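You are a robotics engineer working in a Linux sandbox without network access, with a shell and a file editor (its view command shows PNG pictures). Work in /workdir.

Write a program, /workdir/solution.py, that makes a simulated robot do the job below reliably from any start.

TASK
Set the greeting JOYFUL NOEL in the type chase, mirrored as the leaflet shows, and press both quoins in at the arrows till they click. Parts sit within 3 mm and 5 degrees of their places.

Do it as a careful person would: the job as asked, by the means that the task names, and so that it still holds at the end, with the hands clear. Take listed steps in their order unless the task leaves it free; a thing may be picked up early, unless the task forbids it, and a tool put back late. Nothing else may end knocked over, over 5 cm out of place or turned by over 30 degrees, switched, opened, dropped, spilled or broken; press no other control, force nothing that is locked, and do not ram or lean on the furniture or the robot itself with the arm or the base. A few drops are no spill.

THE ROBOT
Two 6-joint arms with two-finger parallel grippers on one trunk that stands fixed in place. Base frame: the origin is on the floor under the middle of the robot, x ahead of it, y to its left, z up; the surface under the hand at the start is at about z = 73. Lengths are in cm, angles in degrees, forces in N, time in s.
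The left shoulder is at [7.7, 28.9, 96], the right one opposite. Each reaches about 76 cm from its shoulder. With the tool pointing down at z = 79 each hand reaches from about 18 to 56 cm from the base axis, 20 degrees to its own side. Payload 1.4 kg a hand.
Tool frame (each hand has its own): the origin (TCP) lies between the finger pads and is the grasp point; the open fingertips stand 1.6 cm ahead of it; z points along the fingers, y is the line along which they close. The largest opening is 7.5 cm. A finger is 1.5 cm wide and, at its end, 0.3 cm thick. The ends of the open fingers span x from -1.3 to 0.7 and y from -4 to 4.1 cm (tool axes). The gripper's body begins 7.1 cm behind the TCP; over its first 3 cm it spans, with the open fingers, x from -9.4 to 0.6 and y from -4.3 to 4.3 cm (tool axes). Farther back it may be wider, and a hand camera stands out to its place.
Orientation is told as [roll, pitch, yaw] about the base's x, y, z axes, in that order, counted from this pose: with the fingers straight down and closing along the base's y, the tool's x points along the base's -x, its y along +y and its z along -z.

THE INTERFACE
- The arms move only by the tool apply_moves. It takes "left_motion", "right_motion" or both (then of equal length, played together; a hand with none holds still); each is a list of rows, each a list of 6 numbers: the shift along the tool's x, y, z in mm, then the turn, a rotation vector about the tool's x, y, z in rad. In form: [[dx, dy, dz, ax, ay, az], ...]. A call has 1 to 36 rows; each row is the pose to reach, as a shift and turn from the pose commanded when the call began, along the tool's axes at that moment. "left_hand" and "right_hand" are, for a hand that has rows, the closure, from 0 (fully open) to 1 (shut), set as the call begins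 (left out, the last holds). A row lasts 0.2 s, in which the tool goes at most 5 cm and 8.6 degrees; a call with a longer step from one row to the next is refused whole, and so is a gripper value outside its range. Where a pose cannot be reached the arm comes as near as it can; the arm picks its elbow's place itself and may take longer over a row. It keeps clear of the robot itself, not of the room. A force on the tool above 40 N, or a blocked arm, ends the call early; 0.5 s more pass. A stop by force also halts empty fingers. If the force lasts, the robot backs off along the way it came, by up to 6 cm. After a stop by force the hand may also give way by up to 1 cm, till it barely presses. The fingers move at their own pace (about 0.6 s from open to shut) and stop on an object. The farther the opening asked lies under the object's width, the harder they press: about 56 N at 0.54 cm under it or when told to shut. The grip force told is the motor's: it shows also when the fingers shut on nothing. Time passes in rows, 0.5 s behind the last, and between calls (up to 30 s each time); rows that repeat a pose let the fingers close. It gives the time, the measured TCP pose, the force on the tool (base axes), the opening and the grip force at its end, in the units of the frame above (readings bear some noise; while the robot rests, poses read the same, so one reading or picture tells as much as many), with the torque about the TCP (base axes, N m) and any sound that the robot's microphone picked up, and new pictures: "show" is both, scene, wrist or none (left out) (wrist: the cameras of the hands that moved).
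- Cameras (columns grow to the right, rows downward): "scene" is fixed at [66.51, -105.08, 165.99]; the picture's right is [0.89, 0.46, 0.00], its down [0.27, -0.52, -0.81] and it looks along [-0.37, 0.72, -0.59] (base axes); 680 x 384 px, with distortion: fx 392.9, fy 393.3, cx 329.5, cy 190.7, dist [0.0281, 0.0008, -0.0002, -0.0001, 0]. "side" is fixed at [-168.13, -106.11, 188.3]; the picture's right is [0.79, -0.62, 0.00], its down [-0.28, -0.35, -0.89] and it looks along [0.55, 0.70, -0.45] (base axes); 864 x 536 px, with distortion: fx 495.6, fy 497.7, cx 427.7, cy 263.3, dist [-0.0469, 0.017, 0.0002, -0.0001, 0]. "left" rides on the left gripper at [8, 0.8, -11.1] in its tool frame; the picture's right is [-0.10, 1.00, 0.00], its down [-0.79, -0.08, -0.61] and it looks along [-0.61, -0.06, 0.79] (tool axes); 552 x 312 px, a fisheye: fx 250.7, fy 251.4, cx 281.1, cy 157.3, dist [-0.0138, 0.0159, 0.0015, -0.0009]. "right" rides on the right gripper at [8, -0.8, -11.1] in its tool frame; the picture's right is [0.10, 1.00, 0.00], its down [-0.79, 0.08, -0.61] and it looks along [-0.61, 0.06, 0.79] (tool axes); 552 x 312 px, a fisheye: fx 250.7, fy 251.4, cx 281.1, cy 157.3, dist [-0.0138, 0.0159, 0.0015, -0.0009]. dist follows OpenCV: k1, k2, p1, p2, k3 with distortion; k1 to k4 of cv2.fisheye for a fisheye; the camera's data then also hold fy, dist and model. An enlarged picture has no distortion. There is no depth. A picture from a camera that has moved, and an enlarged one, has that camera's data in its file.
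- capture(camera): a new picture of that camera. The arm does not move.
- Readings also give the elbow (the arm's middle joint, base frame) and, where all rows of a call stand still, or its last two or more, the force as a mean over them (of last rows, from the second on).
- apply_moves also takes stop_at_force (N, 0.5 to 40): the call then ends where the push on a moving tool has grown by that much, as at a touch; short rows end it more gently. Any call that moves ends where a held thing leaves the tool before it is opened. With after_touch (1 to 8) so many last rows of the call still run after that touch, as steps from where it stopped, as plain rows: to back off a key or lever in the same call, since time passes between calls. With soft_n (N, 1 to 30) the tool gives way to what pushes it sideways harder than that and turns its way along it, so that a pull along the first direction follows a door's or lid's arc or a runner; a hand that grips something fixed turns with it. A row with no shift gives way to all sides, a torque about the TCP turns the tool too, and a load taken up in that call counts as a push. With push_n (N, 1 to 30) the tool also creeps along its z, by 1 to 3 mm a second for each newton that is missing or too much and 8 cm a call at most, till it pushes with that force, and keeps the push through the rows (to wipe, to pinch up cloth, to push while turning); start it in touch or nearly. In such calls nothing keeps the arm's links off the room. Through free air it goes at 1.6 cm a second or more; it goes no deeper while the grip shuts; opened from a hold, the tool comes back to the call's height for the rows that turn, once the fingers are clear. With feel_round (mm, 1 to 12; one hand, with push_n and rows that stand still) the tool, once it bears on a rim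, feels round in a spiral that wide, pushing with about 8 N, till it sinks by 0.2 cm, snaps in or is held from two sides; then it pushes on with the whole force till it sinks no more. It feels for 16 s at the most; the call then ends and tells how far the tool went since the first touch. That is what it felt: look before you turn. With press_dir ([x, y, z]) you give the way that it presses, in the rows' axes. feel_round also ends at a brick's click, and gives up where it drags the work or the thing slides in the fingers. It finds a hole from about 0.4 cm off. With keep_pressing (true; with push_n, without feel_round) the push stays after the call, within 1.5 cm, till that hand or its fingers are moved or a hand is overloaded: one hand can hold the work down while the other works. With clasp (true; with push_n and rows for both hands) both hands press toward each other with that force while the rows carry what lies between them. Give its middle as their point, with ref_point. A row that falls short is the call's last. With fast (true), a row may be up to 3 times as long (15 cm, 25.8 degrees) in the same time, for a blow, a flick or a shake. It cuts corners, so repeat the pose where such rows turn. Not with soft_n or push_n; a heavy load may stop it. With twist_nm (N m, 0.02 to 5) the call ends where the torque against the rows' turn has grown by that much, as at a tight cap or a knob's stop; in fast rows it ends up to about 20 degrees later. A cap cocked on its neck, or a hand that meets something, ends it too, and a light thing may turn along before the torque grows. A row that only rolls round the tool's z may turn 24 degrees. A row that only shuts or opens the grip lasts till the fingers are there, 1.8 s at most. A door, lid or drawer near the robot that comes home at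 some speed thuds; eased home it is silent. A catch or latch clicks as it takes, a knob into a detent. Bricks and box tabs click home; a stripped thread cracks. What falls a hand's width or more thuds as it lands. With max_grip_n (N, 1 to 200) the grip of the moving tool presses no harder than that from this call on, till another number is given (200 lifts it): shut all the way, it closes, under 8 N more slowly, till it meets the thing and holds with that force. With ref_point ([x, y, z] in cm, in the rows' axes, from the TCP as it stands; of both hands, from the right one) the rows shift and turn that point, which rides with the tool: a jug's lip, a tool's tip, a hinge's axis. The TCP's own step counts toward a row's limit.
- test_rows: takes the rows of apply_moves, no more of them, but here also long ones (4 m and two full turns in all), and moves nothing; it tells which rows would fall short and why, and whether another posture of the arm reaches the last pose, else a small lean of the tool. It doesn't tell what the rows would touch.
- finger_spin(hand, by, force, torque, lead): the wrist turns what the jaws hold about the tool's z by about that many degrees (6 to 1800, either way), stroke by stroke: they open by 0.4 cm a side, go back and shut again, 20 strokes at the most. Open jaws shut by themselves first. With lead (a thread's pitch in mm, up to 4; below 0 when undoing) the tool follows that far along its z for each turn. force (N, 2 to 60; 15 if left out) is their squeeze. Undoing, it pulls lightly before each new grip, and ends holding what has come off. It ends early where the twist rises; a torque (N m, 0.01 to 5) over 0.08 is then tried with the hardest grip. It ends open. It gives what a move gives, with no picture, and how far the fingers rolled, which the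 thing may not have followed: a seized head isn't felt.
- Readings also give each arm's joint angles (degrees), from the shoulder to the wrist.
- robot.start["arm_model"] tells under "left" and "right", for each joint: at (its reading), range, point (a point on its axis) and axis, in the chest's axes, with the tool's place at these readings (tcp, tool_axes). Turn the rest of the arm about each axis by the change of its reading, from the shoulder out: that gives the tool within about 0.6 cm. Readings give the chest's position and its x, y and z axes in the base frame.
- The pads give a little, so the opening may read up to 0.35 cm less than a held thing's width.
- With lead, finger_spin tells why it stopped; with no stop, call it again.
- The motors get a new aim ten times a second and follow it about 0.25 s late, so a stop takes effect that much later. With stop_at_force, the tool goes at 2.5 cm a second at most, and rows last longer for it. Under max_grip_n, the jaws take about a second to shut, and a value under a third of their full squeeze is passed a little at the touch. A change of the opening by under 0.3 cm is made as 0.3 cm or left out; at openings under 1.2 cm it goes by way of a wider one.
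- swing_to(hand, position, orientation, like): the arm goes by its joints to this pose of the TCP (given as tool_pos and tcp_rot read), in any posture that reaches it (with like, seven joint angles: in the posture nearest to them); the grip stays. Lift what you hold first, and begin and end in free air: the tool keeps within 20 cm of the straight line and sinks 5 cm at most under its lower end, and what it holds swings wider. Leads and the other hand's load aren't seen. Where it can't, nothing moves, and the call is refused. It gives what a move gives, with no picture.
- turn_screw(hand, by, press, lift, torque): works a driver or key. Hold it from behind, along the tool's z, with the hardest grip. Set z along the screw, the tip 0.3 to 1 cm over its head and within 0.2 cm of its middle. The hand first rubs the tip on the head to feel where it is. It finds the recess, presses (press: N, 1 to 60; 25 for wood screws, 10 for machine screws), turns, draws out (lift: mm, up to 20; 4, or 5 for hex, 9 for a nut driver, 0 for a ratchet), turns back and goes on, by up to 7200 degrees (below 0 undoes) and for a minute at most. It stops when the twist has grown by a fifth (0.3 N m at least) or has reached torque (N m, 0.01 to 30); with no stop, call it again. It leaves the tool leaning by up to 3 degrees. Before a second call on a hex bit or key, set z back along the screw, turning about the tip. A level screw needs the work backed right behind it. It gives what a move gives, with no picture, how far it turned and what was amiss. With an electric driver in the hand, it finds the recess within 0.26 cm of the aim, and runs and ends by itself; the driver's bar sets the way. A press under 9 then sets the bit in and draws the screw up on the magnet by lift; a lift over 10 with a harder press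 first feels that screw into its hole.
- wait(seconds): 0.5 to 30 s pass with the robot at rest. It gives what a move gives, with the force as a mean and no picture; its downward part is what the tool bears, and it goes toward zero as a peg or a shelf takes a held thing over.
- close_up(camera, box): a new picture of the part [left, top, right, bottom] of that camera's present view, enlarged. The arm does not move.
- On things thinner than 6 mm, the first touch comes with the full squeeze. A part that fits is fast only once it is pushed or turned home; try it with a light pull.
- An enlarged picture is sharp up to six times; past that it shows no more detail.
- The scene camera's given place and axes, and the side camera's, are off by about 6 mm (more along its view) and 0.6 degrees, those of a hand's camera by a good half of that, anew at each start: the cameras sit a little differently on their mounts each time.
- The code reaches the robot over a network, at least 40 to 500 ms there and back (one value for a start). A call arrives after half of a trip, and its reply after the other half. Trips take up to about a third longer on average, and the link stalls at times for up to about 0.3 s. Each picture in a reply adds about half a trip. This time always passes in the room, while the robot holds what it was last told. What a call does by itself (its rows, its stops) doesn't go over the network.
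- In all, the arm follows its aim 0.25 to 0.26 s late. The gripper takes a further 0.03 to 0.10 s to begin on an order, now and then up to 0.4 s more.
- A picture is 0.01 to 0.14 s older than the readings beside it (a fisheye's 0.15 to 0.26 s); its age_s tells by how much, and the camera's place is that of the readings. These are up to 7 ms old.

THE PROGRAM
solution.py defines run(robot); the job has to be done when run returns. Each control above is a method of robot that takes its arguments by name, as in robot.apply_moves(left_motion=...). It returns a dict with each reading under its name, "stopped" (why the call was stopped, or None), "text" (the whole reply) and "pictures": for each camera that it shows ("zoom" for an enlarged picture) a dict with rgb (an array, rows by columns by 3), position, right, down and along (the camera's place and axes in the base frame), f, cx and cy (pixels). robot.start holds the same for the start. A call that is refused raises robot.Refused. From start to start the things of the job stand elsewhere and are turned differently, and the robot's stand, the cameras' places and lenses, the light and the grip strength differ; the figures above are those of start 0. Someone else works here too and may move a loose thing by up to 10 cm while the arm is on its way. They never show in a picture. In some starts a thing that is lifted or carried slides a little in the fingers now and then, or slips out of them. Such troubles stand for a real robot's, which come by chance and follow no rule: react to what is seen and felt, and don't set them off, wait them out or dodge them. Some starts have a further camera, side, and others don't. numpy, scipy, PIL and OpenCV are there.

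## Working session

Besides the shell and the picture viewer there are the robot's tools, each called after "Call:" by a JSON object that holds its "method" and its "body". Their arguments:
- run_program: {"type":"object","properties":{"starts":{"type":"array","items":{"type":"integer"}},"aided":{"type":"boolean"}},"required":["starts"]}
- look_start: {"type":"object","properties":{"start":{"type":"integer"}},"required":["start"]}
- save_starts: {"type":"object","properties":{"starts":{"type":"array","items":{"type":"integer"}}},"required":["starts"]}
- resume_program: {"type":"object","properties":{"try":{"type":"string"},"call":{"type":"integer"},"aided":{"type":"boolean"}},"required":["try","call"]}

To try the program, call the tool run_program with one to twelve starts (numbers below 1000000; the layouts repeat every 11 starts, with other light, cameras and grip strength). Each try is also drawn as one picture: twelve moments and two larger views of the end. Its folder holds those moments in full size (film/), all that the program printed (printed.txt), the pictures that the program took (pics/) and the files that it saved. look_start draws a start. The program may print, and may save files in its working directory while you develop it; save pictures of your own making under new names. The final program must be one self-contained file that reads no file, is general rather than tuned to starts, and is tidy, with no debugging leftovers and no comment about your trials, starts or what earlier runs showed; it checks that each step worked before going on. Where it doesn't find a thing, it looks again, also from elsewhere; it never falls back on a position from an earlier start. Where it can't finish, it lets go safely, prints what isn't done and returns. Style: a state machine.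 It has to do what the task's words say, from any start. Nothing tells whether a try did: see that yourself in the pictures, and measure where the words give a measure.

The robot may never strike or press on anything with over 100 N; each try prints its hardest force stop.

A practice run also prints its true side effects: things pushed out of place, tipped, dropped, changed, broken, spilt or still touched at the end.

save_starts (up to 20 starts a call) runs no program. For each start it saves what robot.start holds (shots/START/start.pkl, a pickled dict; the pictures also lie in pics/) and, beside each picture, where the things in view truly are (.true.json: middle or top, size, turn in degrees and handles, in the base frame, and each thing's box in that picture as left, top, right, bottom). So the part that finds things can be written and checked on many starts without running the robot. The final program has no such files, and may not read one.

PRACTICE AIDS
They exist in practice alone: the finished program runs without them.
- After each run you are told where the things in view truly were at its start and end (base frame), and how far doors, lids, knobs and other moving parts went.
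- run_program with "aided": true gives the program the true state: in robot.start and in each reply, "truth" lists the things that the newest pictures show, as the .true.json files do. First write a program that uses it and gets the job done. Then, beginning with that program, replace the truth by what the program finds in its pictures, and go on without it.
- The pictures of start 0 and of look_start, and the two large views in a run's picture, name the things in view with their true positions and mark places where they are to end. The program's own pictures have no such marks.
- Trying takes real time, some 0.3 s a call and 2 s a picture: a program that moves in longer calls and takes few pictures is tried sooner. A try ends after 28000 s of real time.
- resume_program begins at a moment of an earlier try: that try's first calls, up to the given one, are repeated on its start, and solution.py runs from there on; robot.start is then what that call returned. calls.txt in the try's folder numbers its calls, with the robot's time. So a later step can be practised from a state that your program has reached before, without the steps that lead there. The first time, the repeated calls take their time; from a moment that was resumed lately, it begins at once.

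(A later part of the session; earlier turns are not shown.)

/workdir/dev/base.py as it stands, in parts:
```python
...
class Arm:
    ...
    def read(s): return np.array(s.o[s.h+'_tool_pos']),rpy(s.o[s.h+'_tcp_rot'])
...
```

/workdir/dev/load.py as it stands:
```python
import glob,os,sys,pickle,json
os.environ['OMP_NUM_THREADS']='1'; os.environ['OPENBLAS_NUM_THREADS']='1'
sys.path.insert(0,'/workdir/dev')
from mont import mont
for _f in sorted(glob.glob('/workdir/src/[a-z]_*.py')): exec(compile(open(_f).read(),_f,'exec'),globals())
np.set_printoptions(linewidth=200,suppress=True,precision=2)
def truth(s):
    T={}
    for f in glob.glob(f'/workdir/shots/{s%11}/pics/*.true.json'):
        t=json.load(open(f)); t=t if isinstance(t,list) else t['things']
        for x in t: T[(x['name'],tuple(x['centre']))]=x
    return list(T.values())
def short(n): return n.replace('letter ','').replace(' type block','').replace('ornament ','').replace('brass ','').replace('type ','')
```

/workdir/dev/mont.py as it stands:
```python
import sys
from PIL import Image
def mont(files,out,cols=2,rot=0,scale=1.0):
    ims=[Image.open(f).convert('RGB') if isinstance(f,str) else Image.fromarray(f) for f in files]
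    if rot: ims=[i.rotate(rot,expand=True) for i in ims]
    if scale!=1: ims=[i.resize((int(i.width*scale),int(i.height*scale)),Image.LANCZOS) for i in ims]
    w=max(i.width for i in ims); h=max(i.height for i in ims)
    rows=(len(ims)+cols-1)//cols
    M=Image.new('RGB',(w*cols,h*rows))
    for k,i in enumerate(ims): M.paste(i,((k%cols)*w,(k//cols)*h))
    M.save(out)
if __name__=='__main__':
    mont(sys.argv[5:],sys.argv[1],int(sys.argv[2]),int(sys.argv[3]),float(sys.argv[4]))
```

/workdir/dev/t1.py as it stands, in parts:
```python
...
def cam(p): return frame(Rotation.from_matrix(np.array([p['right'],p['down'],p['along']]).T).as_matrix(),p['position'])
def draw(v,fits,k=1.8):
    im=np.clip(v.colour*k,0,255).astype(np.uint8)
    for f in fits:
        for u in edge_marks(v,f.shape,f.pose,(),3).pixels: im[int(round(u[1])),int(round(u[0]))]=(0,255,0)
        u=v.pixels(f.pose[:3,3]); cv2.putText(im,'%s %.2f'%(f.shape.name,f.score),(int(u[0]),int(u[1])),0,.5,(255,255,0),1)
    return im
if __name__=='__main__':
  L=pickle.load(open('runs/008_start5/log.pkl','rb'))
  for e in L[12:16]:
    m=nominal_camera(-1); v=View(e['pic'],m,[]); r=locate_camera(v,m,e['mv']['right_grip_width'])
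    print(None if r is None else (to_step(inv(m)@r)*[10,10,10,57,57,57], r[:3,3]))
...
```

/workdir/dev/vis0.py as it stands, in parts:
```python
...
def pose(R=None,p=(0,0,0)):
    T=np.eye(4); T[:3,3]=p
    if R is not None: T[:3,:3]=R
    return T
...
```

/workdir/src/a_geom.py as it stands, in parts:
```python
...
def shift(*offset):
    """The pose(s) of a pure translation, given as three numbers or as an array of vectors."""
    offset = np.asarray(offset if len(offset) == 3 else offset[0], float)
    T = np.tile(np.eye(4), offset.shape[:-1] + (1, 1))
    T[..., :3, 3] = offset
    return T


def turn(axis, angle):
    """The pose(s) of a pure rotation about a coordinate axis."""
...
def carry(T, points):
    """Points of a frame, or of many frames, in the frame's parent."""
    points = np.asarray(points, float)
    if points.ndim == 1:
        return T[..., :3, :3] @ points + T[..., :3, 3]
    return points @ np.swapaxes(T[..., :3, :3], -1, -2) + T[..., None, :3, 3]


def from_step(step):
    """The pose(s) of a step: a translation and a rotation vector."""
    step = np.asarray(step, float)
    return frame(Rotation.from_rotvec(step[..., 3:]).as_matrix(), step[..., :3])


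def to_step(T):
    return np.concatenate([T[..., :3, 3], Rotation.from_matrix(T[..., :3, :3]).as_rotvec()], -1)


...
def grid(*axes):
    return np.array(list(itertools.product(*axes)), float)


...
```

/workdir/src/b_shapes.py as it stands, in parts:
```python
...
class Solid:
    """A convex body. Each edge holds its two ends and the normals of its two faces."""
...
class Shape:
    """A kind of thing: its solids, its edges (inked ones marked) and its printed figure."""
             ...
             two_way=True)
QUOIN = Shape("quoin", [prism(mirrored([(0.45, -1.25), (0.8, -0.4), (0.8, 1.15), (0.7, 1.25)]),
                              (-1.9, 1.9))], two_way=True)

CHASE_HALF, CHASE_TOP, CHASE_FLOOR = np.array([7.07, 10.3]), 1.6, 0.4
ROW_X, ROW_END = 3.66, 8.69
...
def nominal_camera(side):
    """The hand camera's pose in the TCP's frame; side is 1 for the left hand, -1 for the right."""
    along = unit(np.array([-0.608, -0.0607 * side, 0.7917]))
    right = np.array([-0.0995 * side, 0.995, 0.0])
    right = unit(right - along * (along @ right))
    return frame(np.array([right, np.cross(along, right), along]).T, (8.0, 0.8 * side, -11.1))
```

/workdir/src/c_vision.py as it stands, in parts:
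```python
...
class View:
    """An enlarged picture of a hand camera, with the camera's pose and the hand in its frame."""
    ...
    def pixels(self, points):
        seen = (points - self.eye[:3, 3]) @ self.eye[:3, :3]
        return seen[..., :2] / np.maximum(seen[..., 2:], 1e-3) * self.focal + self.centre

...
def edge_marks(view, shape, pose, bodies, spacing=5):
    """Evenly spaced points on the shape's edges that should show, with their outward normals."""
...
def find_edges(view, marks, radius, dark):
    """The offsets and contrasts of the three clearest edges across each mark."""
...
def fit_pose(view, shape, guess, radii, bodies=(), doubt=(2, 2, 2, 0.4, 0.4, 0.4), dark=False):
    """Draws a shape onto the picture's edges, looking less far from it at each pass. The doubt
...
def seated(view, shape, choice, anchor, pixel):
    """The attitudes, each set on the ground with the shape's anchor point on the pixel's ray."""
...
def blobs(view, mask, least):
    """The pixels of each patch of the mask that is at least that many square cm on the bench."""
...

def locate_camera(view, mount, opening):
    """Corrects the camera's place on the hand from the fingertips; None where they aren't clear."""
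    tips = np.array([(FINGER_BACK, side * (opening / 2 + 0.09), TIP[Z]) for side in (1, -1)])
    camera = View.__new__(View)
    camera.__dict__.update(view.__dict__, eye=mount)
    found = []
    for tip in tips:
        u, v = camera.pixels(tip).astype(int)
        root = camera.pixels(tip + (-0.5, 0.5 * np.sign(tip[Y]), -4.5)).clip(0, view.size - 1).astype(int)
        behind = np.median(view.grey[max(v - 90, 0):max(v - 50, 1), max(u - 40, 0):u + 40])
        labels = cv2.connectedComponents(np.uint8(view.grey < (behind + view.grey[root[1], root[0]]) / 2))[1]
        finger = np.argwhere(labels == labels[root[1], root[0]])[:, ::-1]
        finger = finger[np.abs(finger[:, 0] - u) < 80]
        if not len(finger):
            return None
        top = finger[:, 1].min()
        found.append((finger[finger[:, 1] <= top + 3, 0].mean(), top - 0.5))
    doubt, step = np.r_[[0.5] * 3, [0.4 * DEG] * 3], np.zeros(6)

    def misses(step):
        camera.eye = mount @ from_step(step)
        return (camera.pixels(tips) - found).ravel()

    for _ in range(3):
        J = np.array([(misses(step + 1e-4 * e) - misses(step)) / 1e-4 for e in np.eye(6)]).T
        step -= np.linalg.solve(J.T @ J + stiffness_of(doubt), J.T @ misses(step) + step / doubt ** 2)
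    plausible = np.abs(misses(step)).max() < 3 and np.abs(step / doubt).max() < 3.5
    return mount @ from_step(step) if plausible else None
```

View /workdir/dev/m.png

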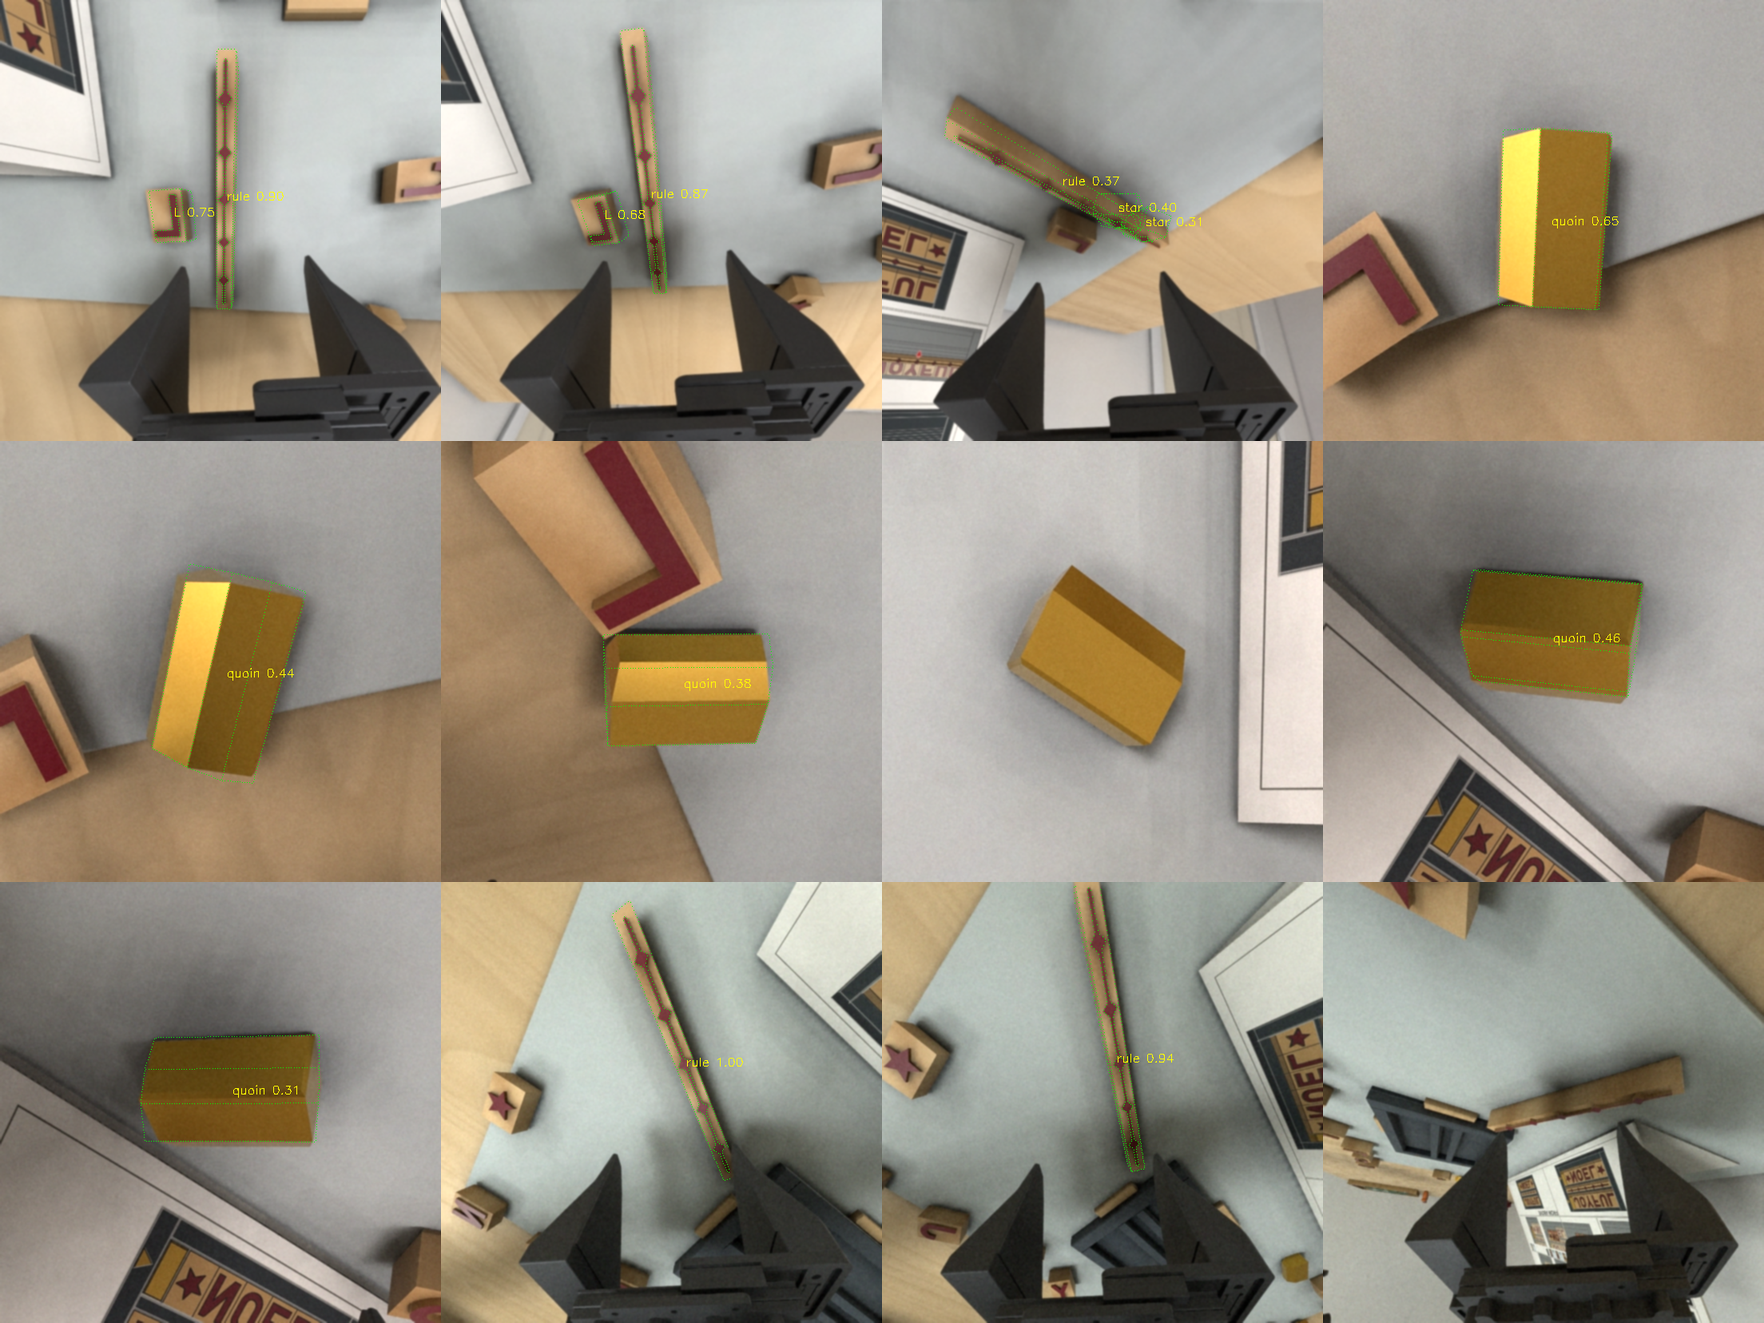

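```bash
cd /workdir; cat > dev/t2.py <<'E'
exec(open('/workdir/dev/t1.py').read().split("if __name__")[0])
ims=[]
for st in (3,5):
    for e in pickle.load(open(f'runs/009_start{st}/log.pkl','rb')):
        if 'quoin' in e['t']['name']:
            v=View(e['pic'],cam(e['pic']),[]); n,l,s,m=cv2.connectedComponentsWithStats(np.uint8(v.brass>.42)); k=1+np.argmax(s[1:,4]/(1+np.linalg.norm(m[1:]-276,axis=1)/100)); c=m[k].astype(int).clip(140,412)
            im=e['pic']['rgb'][c[1]-140:c[1]+140,c[0]-140:c[0]+140].astype(float); im=255*np.clip(im/np.quantile(im,.98),0,1)
            ims.append(im.astype(np.uint8))
mont(ims,'dev/m.png',4,0,1.6)
E
rm -f dev/m.png; python dev/t2.py
```

```text
{'L': 2.36, 'E': 3.7, 'F': 2.95, 'U': 3.3, 'J': 2.36, 'O': 3.4, 'Y': 2.33, 'N': 4.29, 'star': 1.79} 4.424999729543934 79 316
```

View /workdir/dev/m.png

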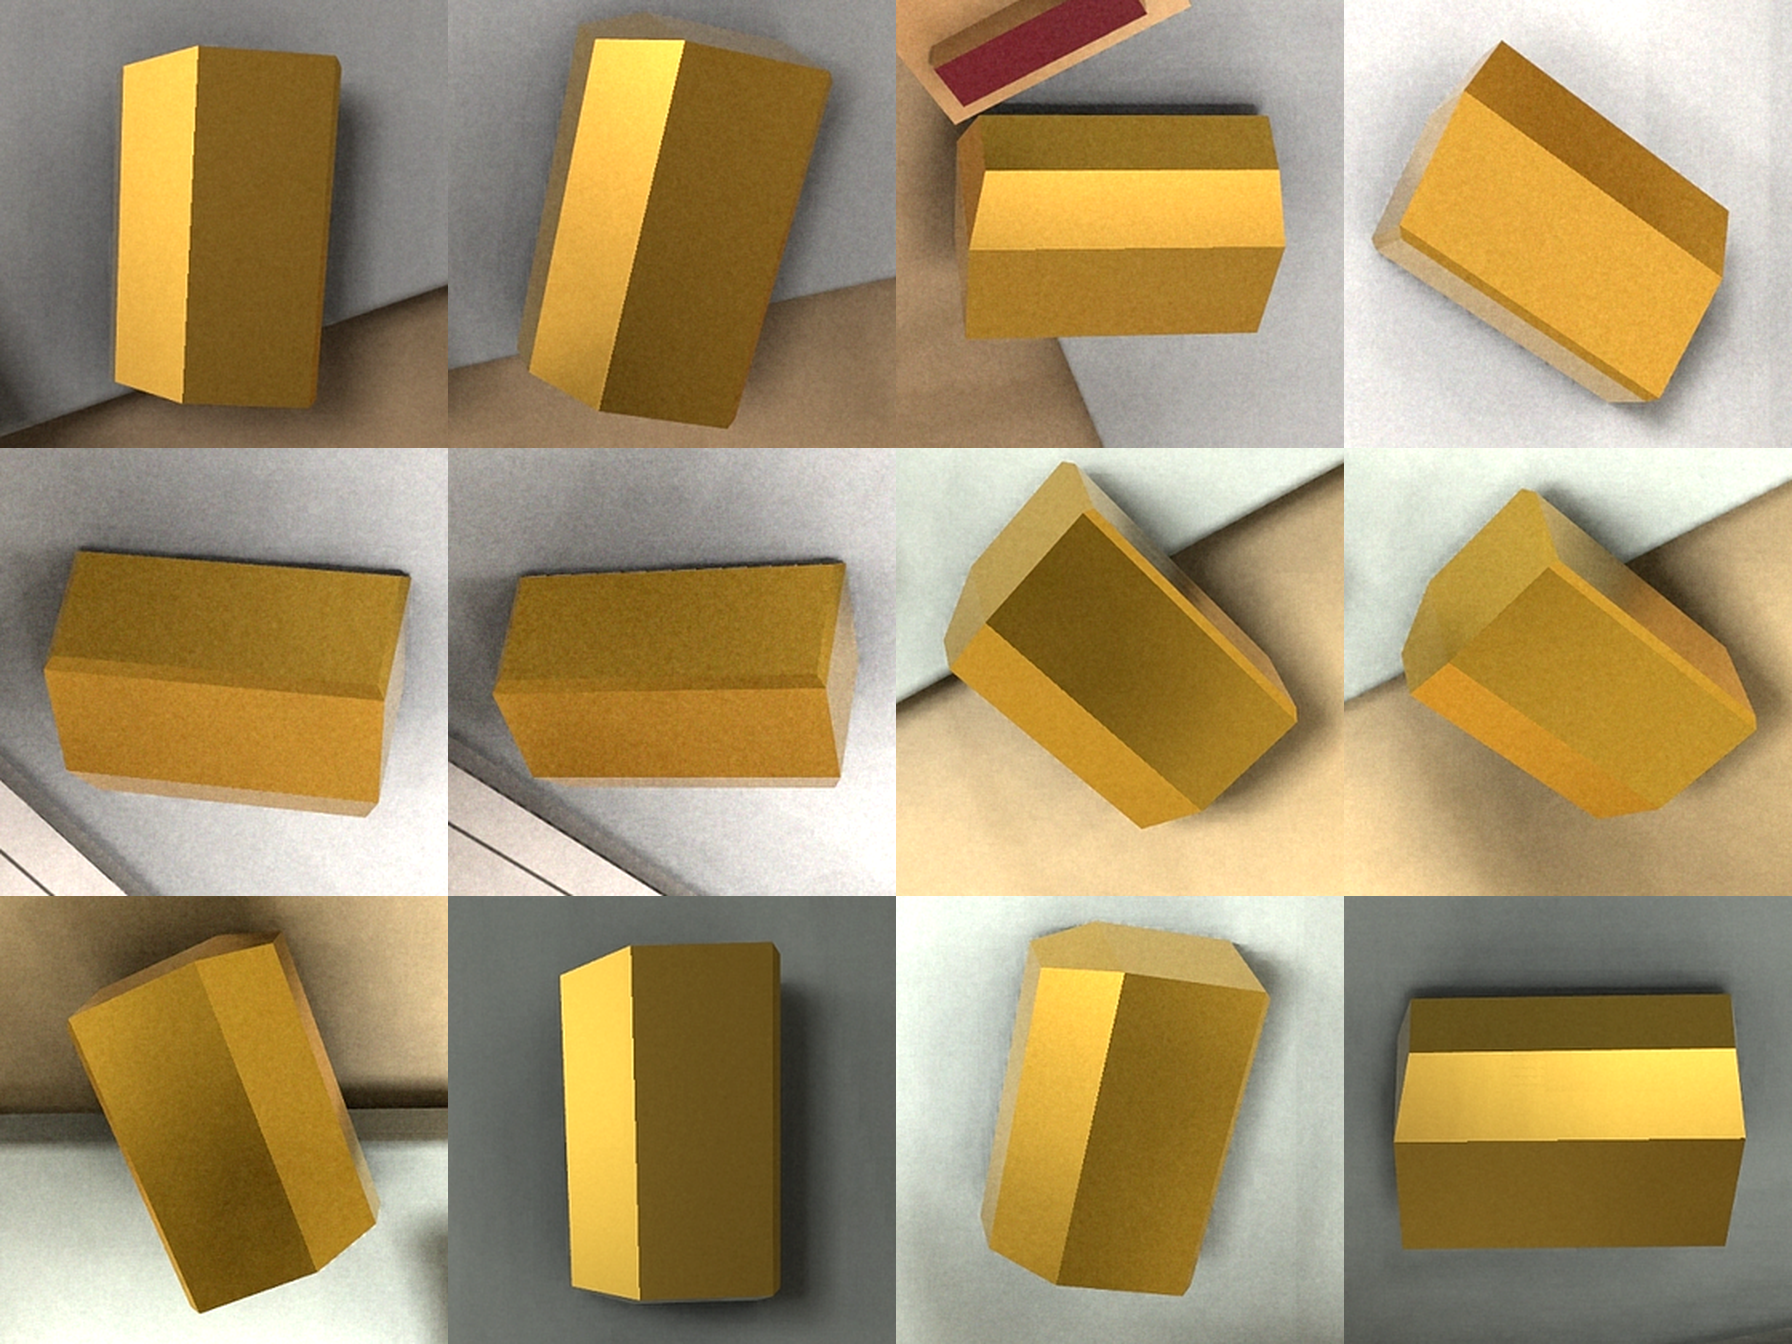

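```bash
cd /workdir; cat > dev/t3.py <<'E'
exec(open('/workdir/dev/t1.py').read().split("if __name__")[0])
def mk(p):
    bw,zk,bl,c,cz,hw=p
    return Shape('quoin',[Solid([(sx*x,sy*y,z) for x,y,z in [(bw,bl,-1.25),(hw,1.9,zk),(hw,1.9,1.25-cz),(hw-c,1.9,1.25)] for sx in(1,-1) for sy in(1,-1)])],two_way=True)
D=[]; p=np.array([.45,-.35,1.8,.1,.1,.8]); Q=mk(p)
for st in (3,5):
    C=[t for t in truth(st) if 'chase' in t['name']][0]['centre']; W=shift(-C[0],-C[1],-73.9)
    for e in pickle.load(open(f'runs/009_start{st}/log.pkl','rb')):
        if 'quoin' in e['t']['name']:
            v=View(e['pic'],W@cam(e['pic']),[]); P=carry(W,e['t']['centre'])
            pt,b=min(blobs(v,v.brass>.42,2.5),key=lambda x:np.linalg.norm(x[0]-P))
            G=turn(Z,np.arange(0,360,10)*DEG)@ON_SIDES[0]; G=seated(v,Q,(G,np.ones(36,bool)),np.zeros(3),b.mean(0))
            F=[fit_pose(v,Q,g,(20,14,9,6,4,3),(),(2,2,1,.1,.1,.3)) for g in G]; f=max(F,key=lambda f:f.score)
            D.append([v,f.pose]); print(e['t']['yaw'],f.score,np.degrees(np.arctan2(f.pose[1,2],f.pose[0,2])),np.degrees(np.arccos(f.pose[2,0])))
def cost(p,upd=False):
    Q=mk(p); tot=0
    for d in D:
        f=fit_pose(d[0],Q,d[1],(5,3,3),(),(2,2,2,.4,.4,.4)); m=edge_marks(d[0],Q,f.pose,(),2); o,c=find_edges(d[0],m,3,False)
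        tot+=(np.minimum(c/.03,1)*np.exp(-o**2/1.5)).max(1).mean()
        if upd: d[1]=f.pose
    return tot/len(D)
best=cost(p,True)
for s in (.06,.04,.02,.02,.01):
  for k in range(6):
    for sg in(1,-1):
      while True:
        q=p.copy(); q[k]+=sg*s; c=cost(q)
        if c>best: best=c; p=q; cost(p,True)
        else: break
  print(p,best)
Q=mk(p); ims=[]
for v,T in D:
    f=fit_pose(v,Q,T,(4,3)); c=v.pixels(T[:3,3]).astype(int).clip(140,412); ims.append(draw(v,[f])[c[1]-140:c[1]+140,c[0]-140:c[0]+140])
mont(ims,'dev/m.png',4,0,1.4)
E
rm -f dev/m.png; python dev/t3.py
```

```text
{'L': 2.36, 'E': 3.7, 'F': 2.95, 'U': 3.3, 'J': 2.36, 'O': 3.4, 'Y': 2.33, 'N': 4.29, 'star': 1.79} 4.424999729543934 79 316
170.0 0.6259842519685039 -21.721598719897777 165.90874506029357
170.0 0.7026022304832714 -21.56314134565228 167.82345734942032
170.0 0.75 -22.26309552988743 178.19207550030592
58.0 0.74 -126.28879064704932 176.46803243999904
58.0 0.5330396475770925 50.84947137207599 178.171056356896
58.0 0.5188284518828452 49.90831441908884 175.19465310891823
-90.0 0.6224899598393574 21.017883213133363 166.2372585443422
-90.0 0.5091575091575091 23.781326555093468 169.36193136888298
-90.0 0.5772727272727273 14.60014846888495 159.11482928943406
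165.0 0.7342342342342343 -17.29912202149824 175.88027775108165
165.0 0.6418439716312057 -17.082887934374344 176.14511123128506
165.0 0.7283464566929134 -17.39167188024316 174.02382760928597
[ 0.51 -0.35  1.8   0.1   0.1   0.86] 0.6483492375024373
[ 0.51 -0.35  1.72  0.1   0.1   0.82] 0.6503712641374678
[ 0.51 -0.35  1.7   0.12  0.1   0.84] 0.6585311309720563
[ 0.51 -0.35  1.7   0.12  0.1   0.84] 0.6585311309720563
[ 0.51 -0.35  1.7   0.12  0.1   0.84] 0.6585311309720563
```

View /workdir/dev/m.png

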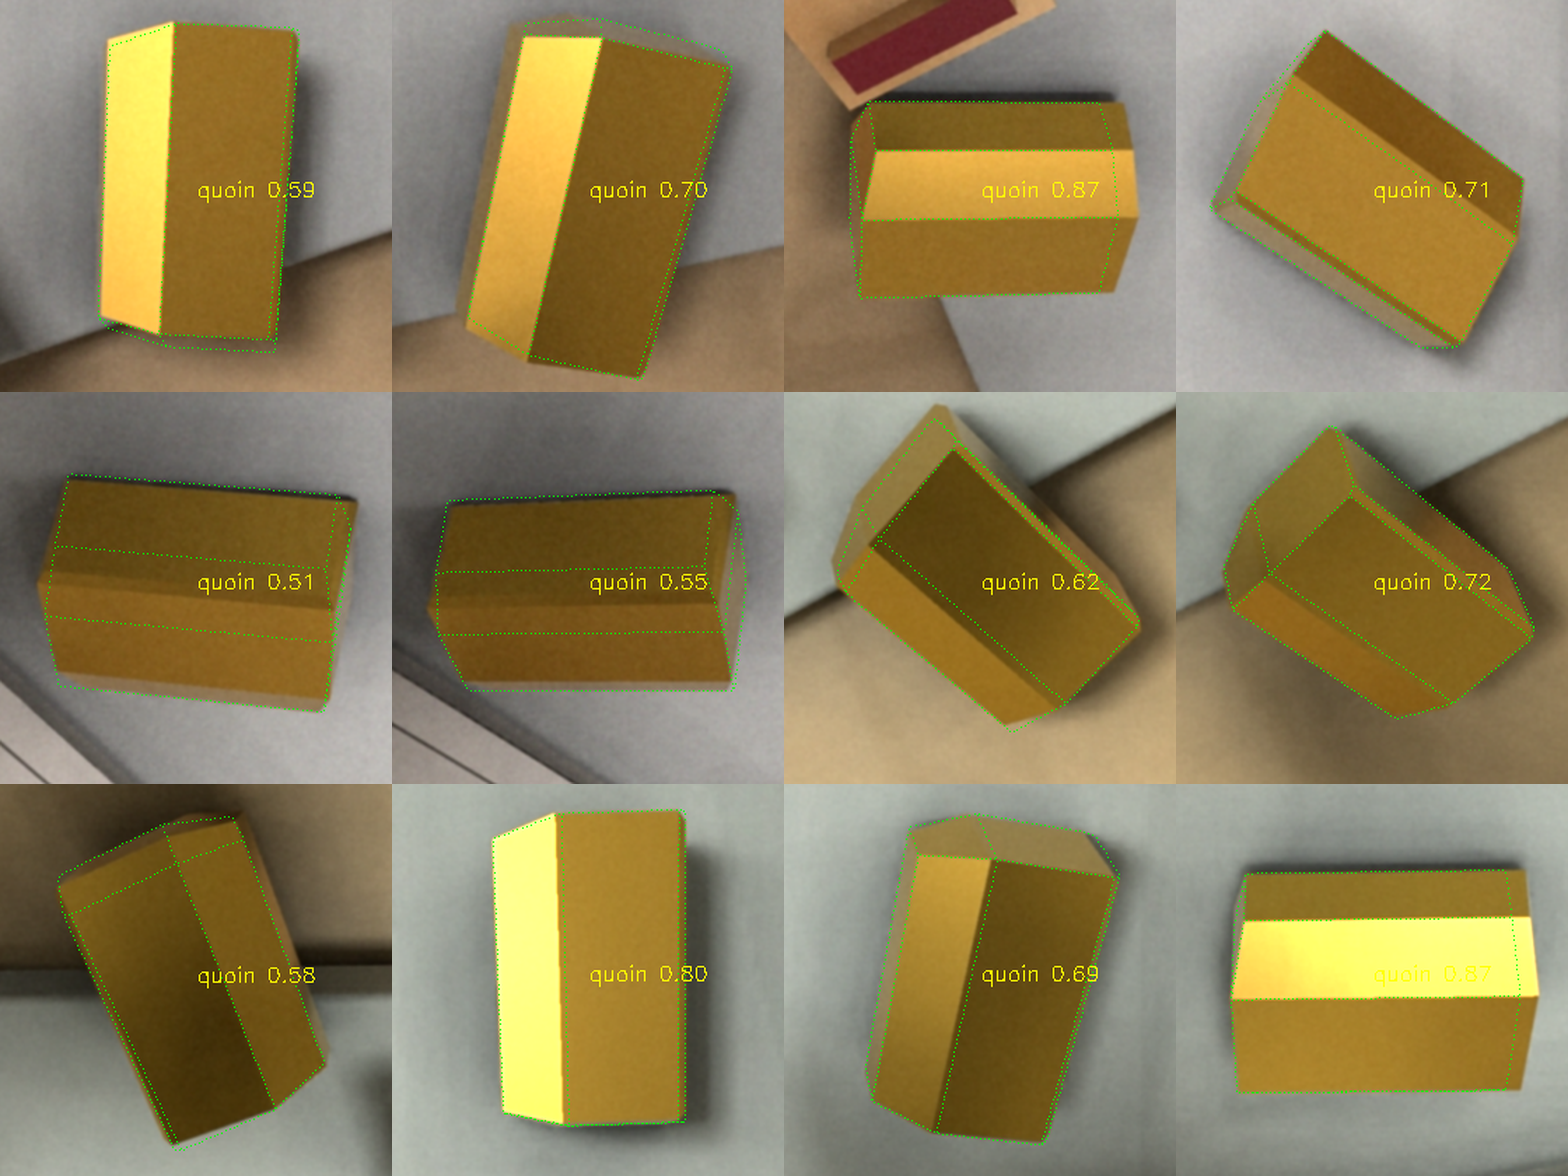

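```bash
cd /workdir; python - <<'E'
s=open('dev/t3.py').read()
s=s.replace("bw,zk,bl,c,cz,hw=p","bw,zk,bl,c,cz,hw,h=p").replace("(bw,bl,-1.25)","(bw,bl,-h)").replace("1.25-cz","h-cz").replace("(hw-c,1.9,1.25)","(hw-c,1.9,h)")
s=s.replace("p=np.array([.45,-.35,1.8,.1,.1,.8])","p=np.array([.5,-.33,1.8,.08,.08,.78,1.15])").replace("for k in range(6)","for k in range(7)")
open('dev/t3.py','w').write(s)
E
rm -f dev/m.png; python dev/t3.py; python -c "
exec(open('dev/load.py').read())
for s in (0,3,5): print([t for t in truth(s) if 'quoin' in t['name']])"
```

```text
{'L': 2.36, 'E': 3.7, 'F': 2.95, 'U': 3.3, 'J': 2.36, 'O': 3.4, 'Y': 2.33, 'N': 4.29, 'star': 1.79} 4.424999729543934 79 316
170.0 0.5535714285714286 -22.0498758351558 159.21265480517206
170.0 0.5073529411764706 -21.79444483564434 178.2990677299872
170.0 0.7364341085271318 -22.066929740521633 175.2105496979219
58.0 0.5875 -126.5569081176509 174.92155886124235
58.0 0.6537102473498233 -126.34984290668073 173.41388718091733
58.0 0.6178343949044586 -126.59241780588653 174.83609207828778
-90.0 0.6299212598425197 19.256729567119685 159.7065732497938
-90.0 0.4627450980392157 -156.09035064849866 172.5253084045283
-90.0 0.4980544747081712 18.44169204311862 164.28737264778513
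165.0 0.5638766519823789 -17.678578694321015 174.74711522507093
165.0 0.5631768953068592 -16.963668156728183 175.95330709111232
165.0 0.7408906882591093 -16.029448130137748 168.62325935842256
[ 0.56 -0.27  1.8   0.14  0.08  0.78  1.15] 0.598050817387872
[ 0.56 -0.27  1.8   0.14  0.08  0.78  1.15] 0.598050817387872
[ 0.56 -0.27  1.78  0.14  0.06  0.82  1.15] 0.6250360444537707
[ 0.56 -0.27  1.78  0.14  0.06  0.82  1.15] 0.6250360444537707
[ 0.56 -0.28  1.78  0.14  0.06  0.82  1.15] 0.6267624736089343
[{'name': 'brass quoin', 'centre': [58.1, -27.9, 74.7], 'size': [1.6, 3.8, 2.5], 'yaw': 53.0, 'tilt': 90, 'foot_top_z': [73.9, 75.5], 'box': [134, 195, 147, 212]}, {'name': 'brass quoin', 'centre': [65.3, -34.1, 74.7], 'size': [1.6, 3.8, 2.5], 'yaw': -22.0, 'tilt': 90, 'foot_top_z': [73.9, 75.5], 'box': [129, 216, 136, 226]}]
[{'name': 'brass quoin', 'centre': [66.0, -13.7, 74.7], 'size': [1.6, 3.8, 2.5], 'yaw': 58.0, 'tilt': 90, 'foot_top_z': [73.9, 75.5]}, {'name': 'brass quoin', 'centre': [64.0, -27.5, 74.7], 'size': [1.6, 3.8, 2.5], 'yaw': 170.0, 'tilt': 90, 'foot_top_z': [73.9, 75.5], 'box': [97, 219, 114, 232]}]
[{'name': 'brass quoin', 'centre': [65.0, -21.7, 74.7], 'size': [1.6, 3.8, 2.5], 'yaw': 165.0, 'tilt': 90, 'foot_top_z': [73.9, 75.5]}, {'name': 'brass quoin', 'centre': [60.6, -39.8, 74.4], 'size': [1.6, 3.8, 2.5], 'yaw': -90.0, 'tilt': 83, 'foot_top_z': [72.9, 76.0], 'box': [88, 215, 103, 227]}]
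```

View /workdir/dev/m.png

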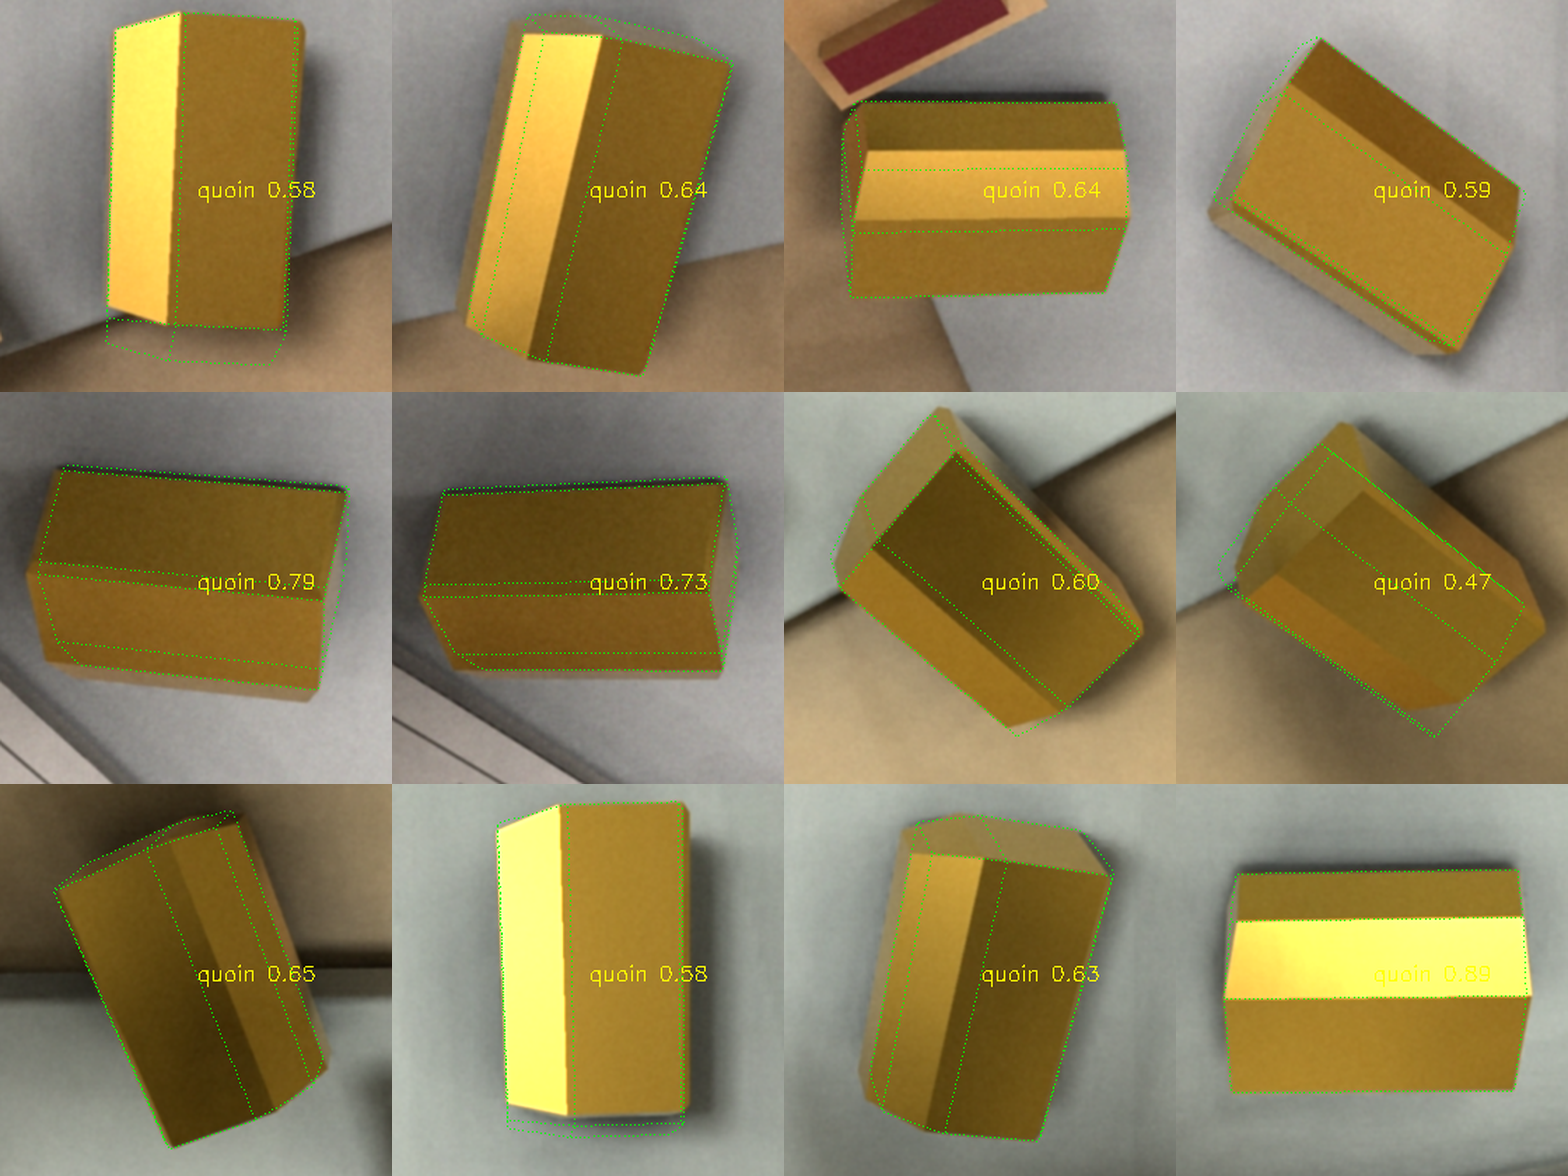

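```bash
cd /workdir; cat > dev/t4.py <<'E'
exec(open('/workdir/dev/t1.py').read().split("if __name__")[0])
from scipy.optimize import least_squares
V=[]
for st in (3,5):
    for e in pickle.load(open(f'runs/009_start{st}/log.pkl','rb')):
        if 'quoin' in e['t']['name']:
            v=View(e['pic'],np.eye(4),[]); n,l,s,m=cv2.connectedComponentsWithStats(np.uint8(v.brass>.42)); k=1+np.argmax(s[1:,4]/(1+np.linalg.norm(m[1:]-276,axis=1)/100)); c=m[k].astype(int).clip(140,412); V.append((v,c-140))
O={0:"B+-122,66 K+-198,45 T+-335,55 C+-341,68 B++114,381 K++183,403 T++313,408",
1:"B+-596,39 K+-686,41 T+-826,71 B++529,372 K++600,410 T++727,428 B--581,21 K--645,11 B-+518,350",
2:"B-+980,116 B--1269,116 B++986,171 B+-1279,170 K++972,250 K+-1284,246 T++967,338 T+-1256,331",
3:"B++1502,40 B+-1729,212 K++1464,92 K+-1721,277 T++1400,224 T+-1658,397 C++1399,236 C+-1652,402 C-+1374,247 C--1607,402",
6:"T+-1084,512 T++1296,722 K+-987,623 K++1199,812 B+-952,667 B++1143,828 C--1074,463 T--1063,461 K--969,573 B--944,640",
10:"B+-1042,966 K+-1124,972 T+-1263,991 B++992,1250 K++1057,1284 T++1183,1296 B--1031,939 K--1096,920 T--1227,938 B-+980,1222",
11:"B-+1410,997 B--1730,994 B++1407,1052 B+-1736,1048 K++1396,1142 K+-1745,1138 T++1402,1249 T+-1726,1245"}
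def pts(p,o):
    bw,zk,bl,c,cz,hw,h,tl,cl=p; M=dict(B=(bw,bl,-h),K=(hw,1.9,zk),T=(hw,tl,h-cz),C=(hw-c,cl,h))
    return np.array([np.multiply(M[t[0]],[int(t[1]+'1'),int(t[2]+'1'),1]) for t in o.split()])
U={i:(np.array([eval(t[3:]) for t in o.split()])-[i%4*448,i//4*448]+.5)/1.6-.5+V[i][1] for i,o in O.items()}
p0=np.array([.45,-.35,1.8,.1,.1,.8,1.25,1.9,1.9]); x0=list(p0)
for i,o in O.items():
    v=V[i][0]; ok,r,t=cv2.solvePnP(pts(p0,o),U[i],np.array([[v.focal,0,v.centre[0]],[0,v.focal,v.centre[1]],[0,0,1]]),None,flags=cv2.SOLVEPNP_SQPNP); x0+=[*t.ravel(),*r.ravel()]
def res(x): return np.concatenate([(V[i][0].pixels(carry(from_step(x[9+6*k:15+6*k]),pts(x[:9],o)))-U[i]).ravel() for k,(i,o) in enumerate(O.items())])
r=least_squares(res,x0,loss='soft_l1'); np.set_printoptions(precision=3); print(r.x[:9],np.abs(r.fun).mean(),np.abs(r.fun).max())
E
python dev/t4.py
```

```text
{'L': 2.36, 'E': 3.7, 'F': 2.95, 'U': 3.3, 'J': 2.36, 'O': 3.4, 'Y': 2.33, 'N': 4.29, 'star': 1.79} 4.424999729543934 79 316
[ 0.401 -0.457  1.72   0.069  0.104  0.816  1.249  1.909  1.833] 0.5047313726703656 3.181874454577553
```

```bash
cd /workdir; python - <<'E'
p='/workdir/src/b_shapes.py'; s=open(p).read()
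a=s.index('QUOIN = Shape('); b=s.index('CHASE_HALF, CHASE_TOP')
s=s[:a]+'''QUOIN = Shape("quoin", [Solid([corner * sides for sides in grid((1, -1), (1, -1), (1,)) for corner in (
    (0.4, 1.72, -1.25), (0.8, 1.9, -0.45), (0.8, 1.9, 1.16), (0.72, 1.82, 1.25))])], two_way=True)

'''+s[b:]
open(p,'w').write(s)
E
sed -i 's/^print({n:round.*$//' dev/t1.py
cat > dev/t5.py <<'E'
exec(open('/workdir/dev/t1.py').read().split("if __name__")[0])
L=pickle.load(open('runs/008_start5/log.pkl','rb'))
src=open('src/c_vision.py').read(); src=src[src.index('def locate_camera'):].replace("    plausible =","    print(found,camera.pixels(tips),misses(step),step/doubt)\n    plausible =")
exec(src)
for e in L[12:16]:
    m=nominal_camera(-1); v=View(e['pic'],m,[]); r=locate_camera(v,m,e['mv']['right_grip_width'])
    print(None if r is None else (to_step(inv(m)@r)*[10,10,10,57,57,57], r[:3,3]))
E
python dev/t5.py
```

```text
[(np.float64(378.25), np.float64(208.5)), (np.float64(88.88095238095238), np.float64(215.5))] [[380.08 213.89]
 [ 87.63 210.68]] [ 1.33  5.32 -1.22 -5.12] [ 1.45  1.74 -9.75 -0.63 -1.17 10.68]
None
[(np.float64(373.2173913043478), np.float64(208.5)), (np.float64(143.2), np.float64(220.5))] [[374.06 215.44]
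 [142.39 213.76]] [ 0.85  6.99 -0.83 -6.83] [ 0.25  0.97 -5.77 -0.61 -1.45 11.18]
None
[(np.float64(373.94117647058823), np.float64(208.5)), (np.float64(204.25), np.float64(-0.5))] [[411.52 185.44]
 [160.77  37.02]] [ 20.09 -27.45 -18.85  33.22] [ -0.75   2.83   8.52   2.01  20.87 -68.85]
None
[(np.float64(228.2), np.float64(78.5)), (np.float64(203.37037037037038), np.float64(-0.5))] [[243.2   40.55]
 [180.73  27.17]] [ 17.01 -32.64 -17.5   32.84] [  2.64  11.02 -12.    -1.33   5.97 -15.53]
None
```

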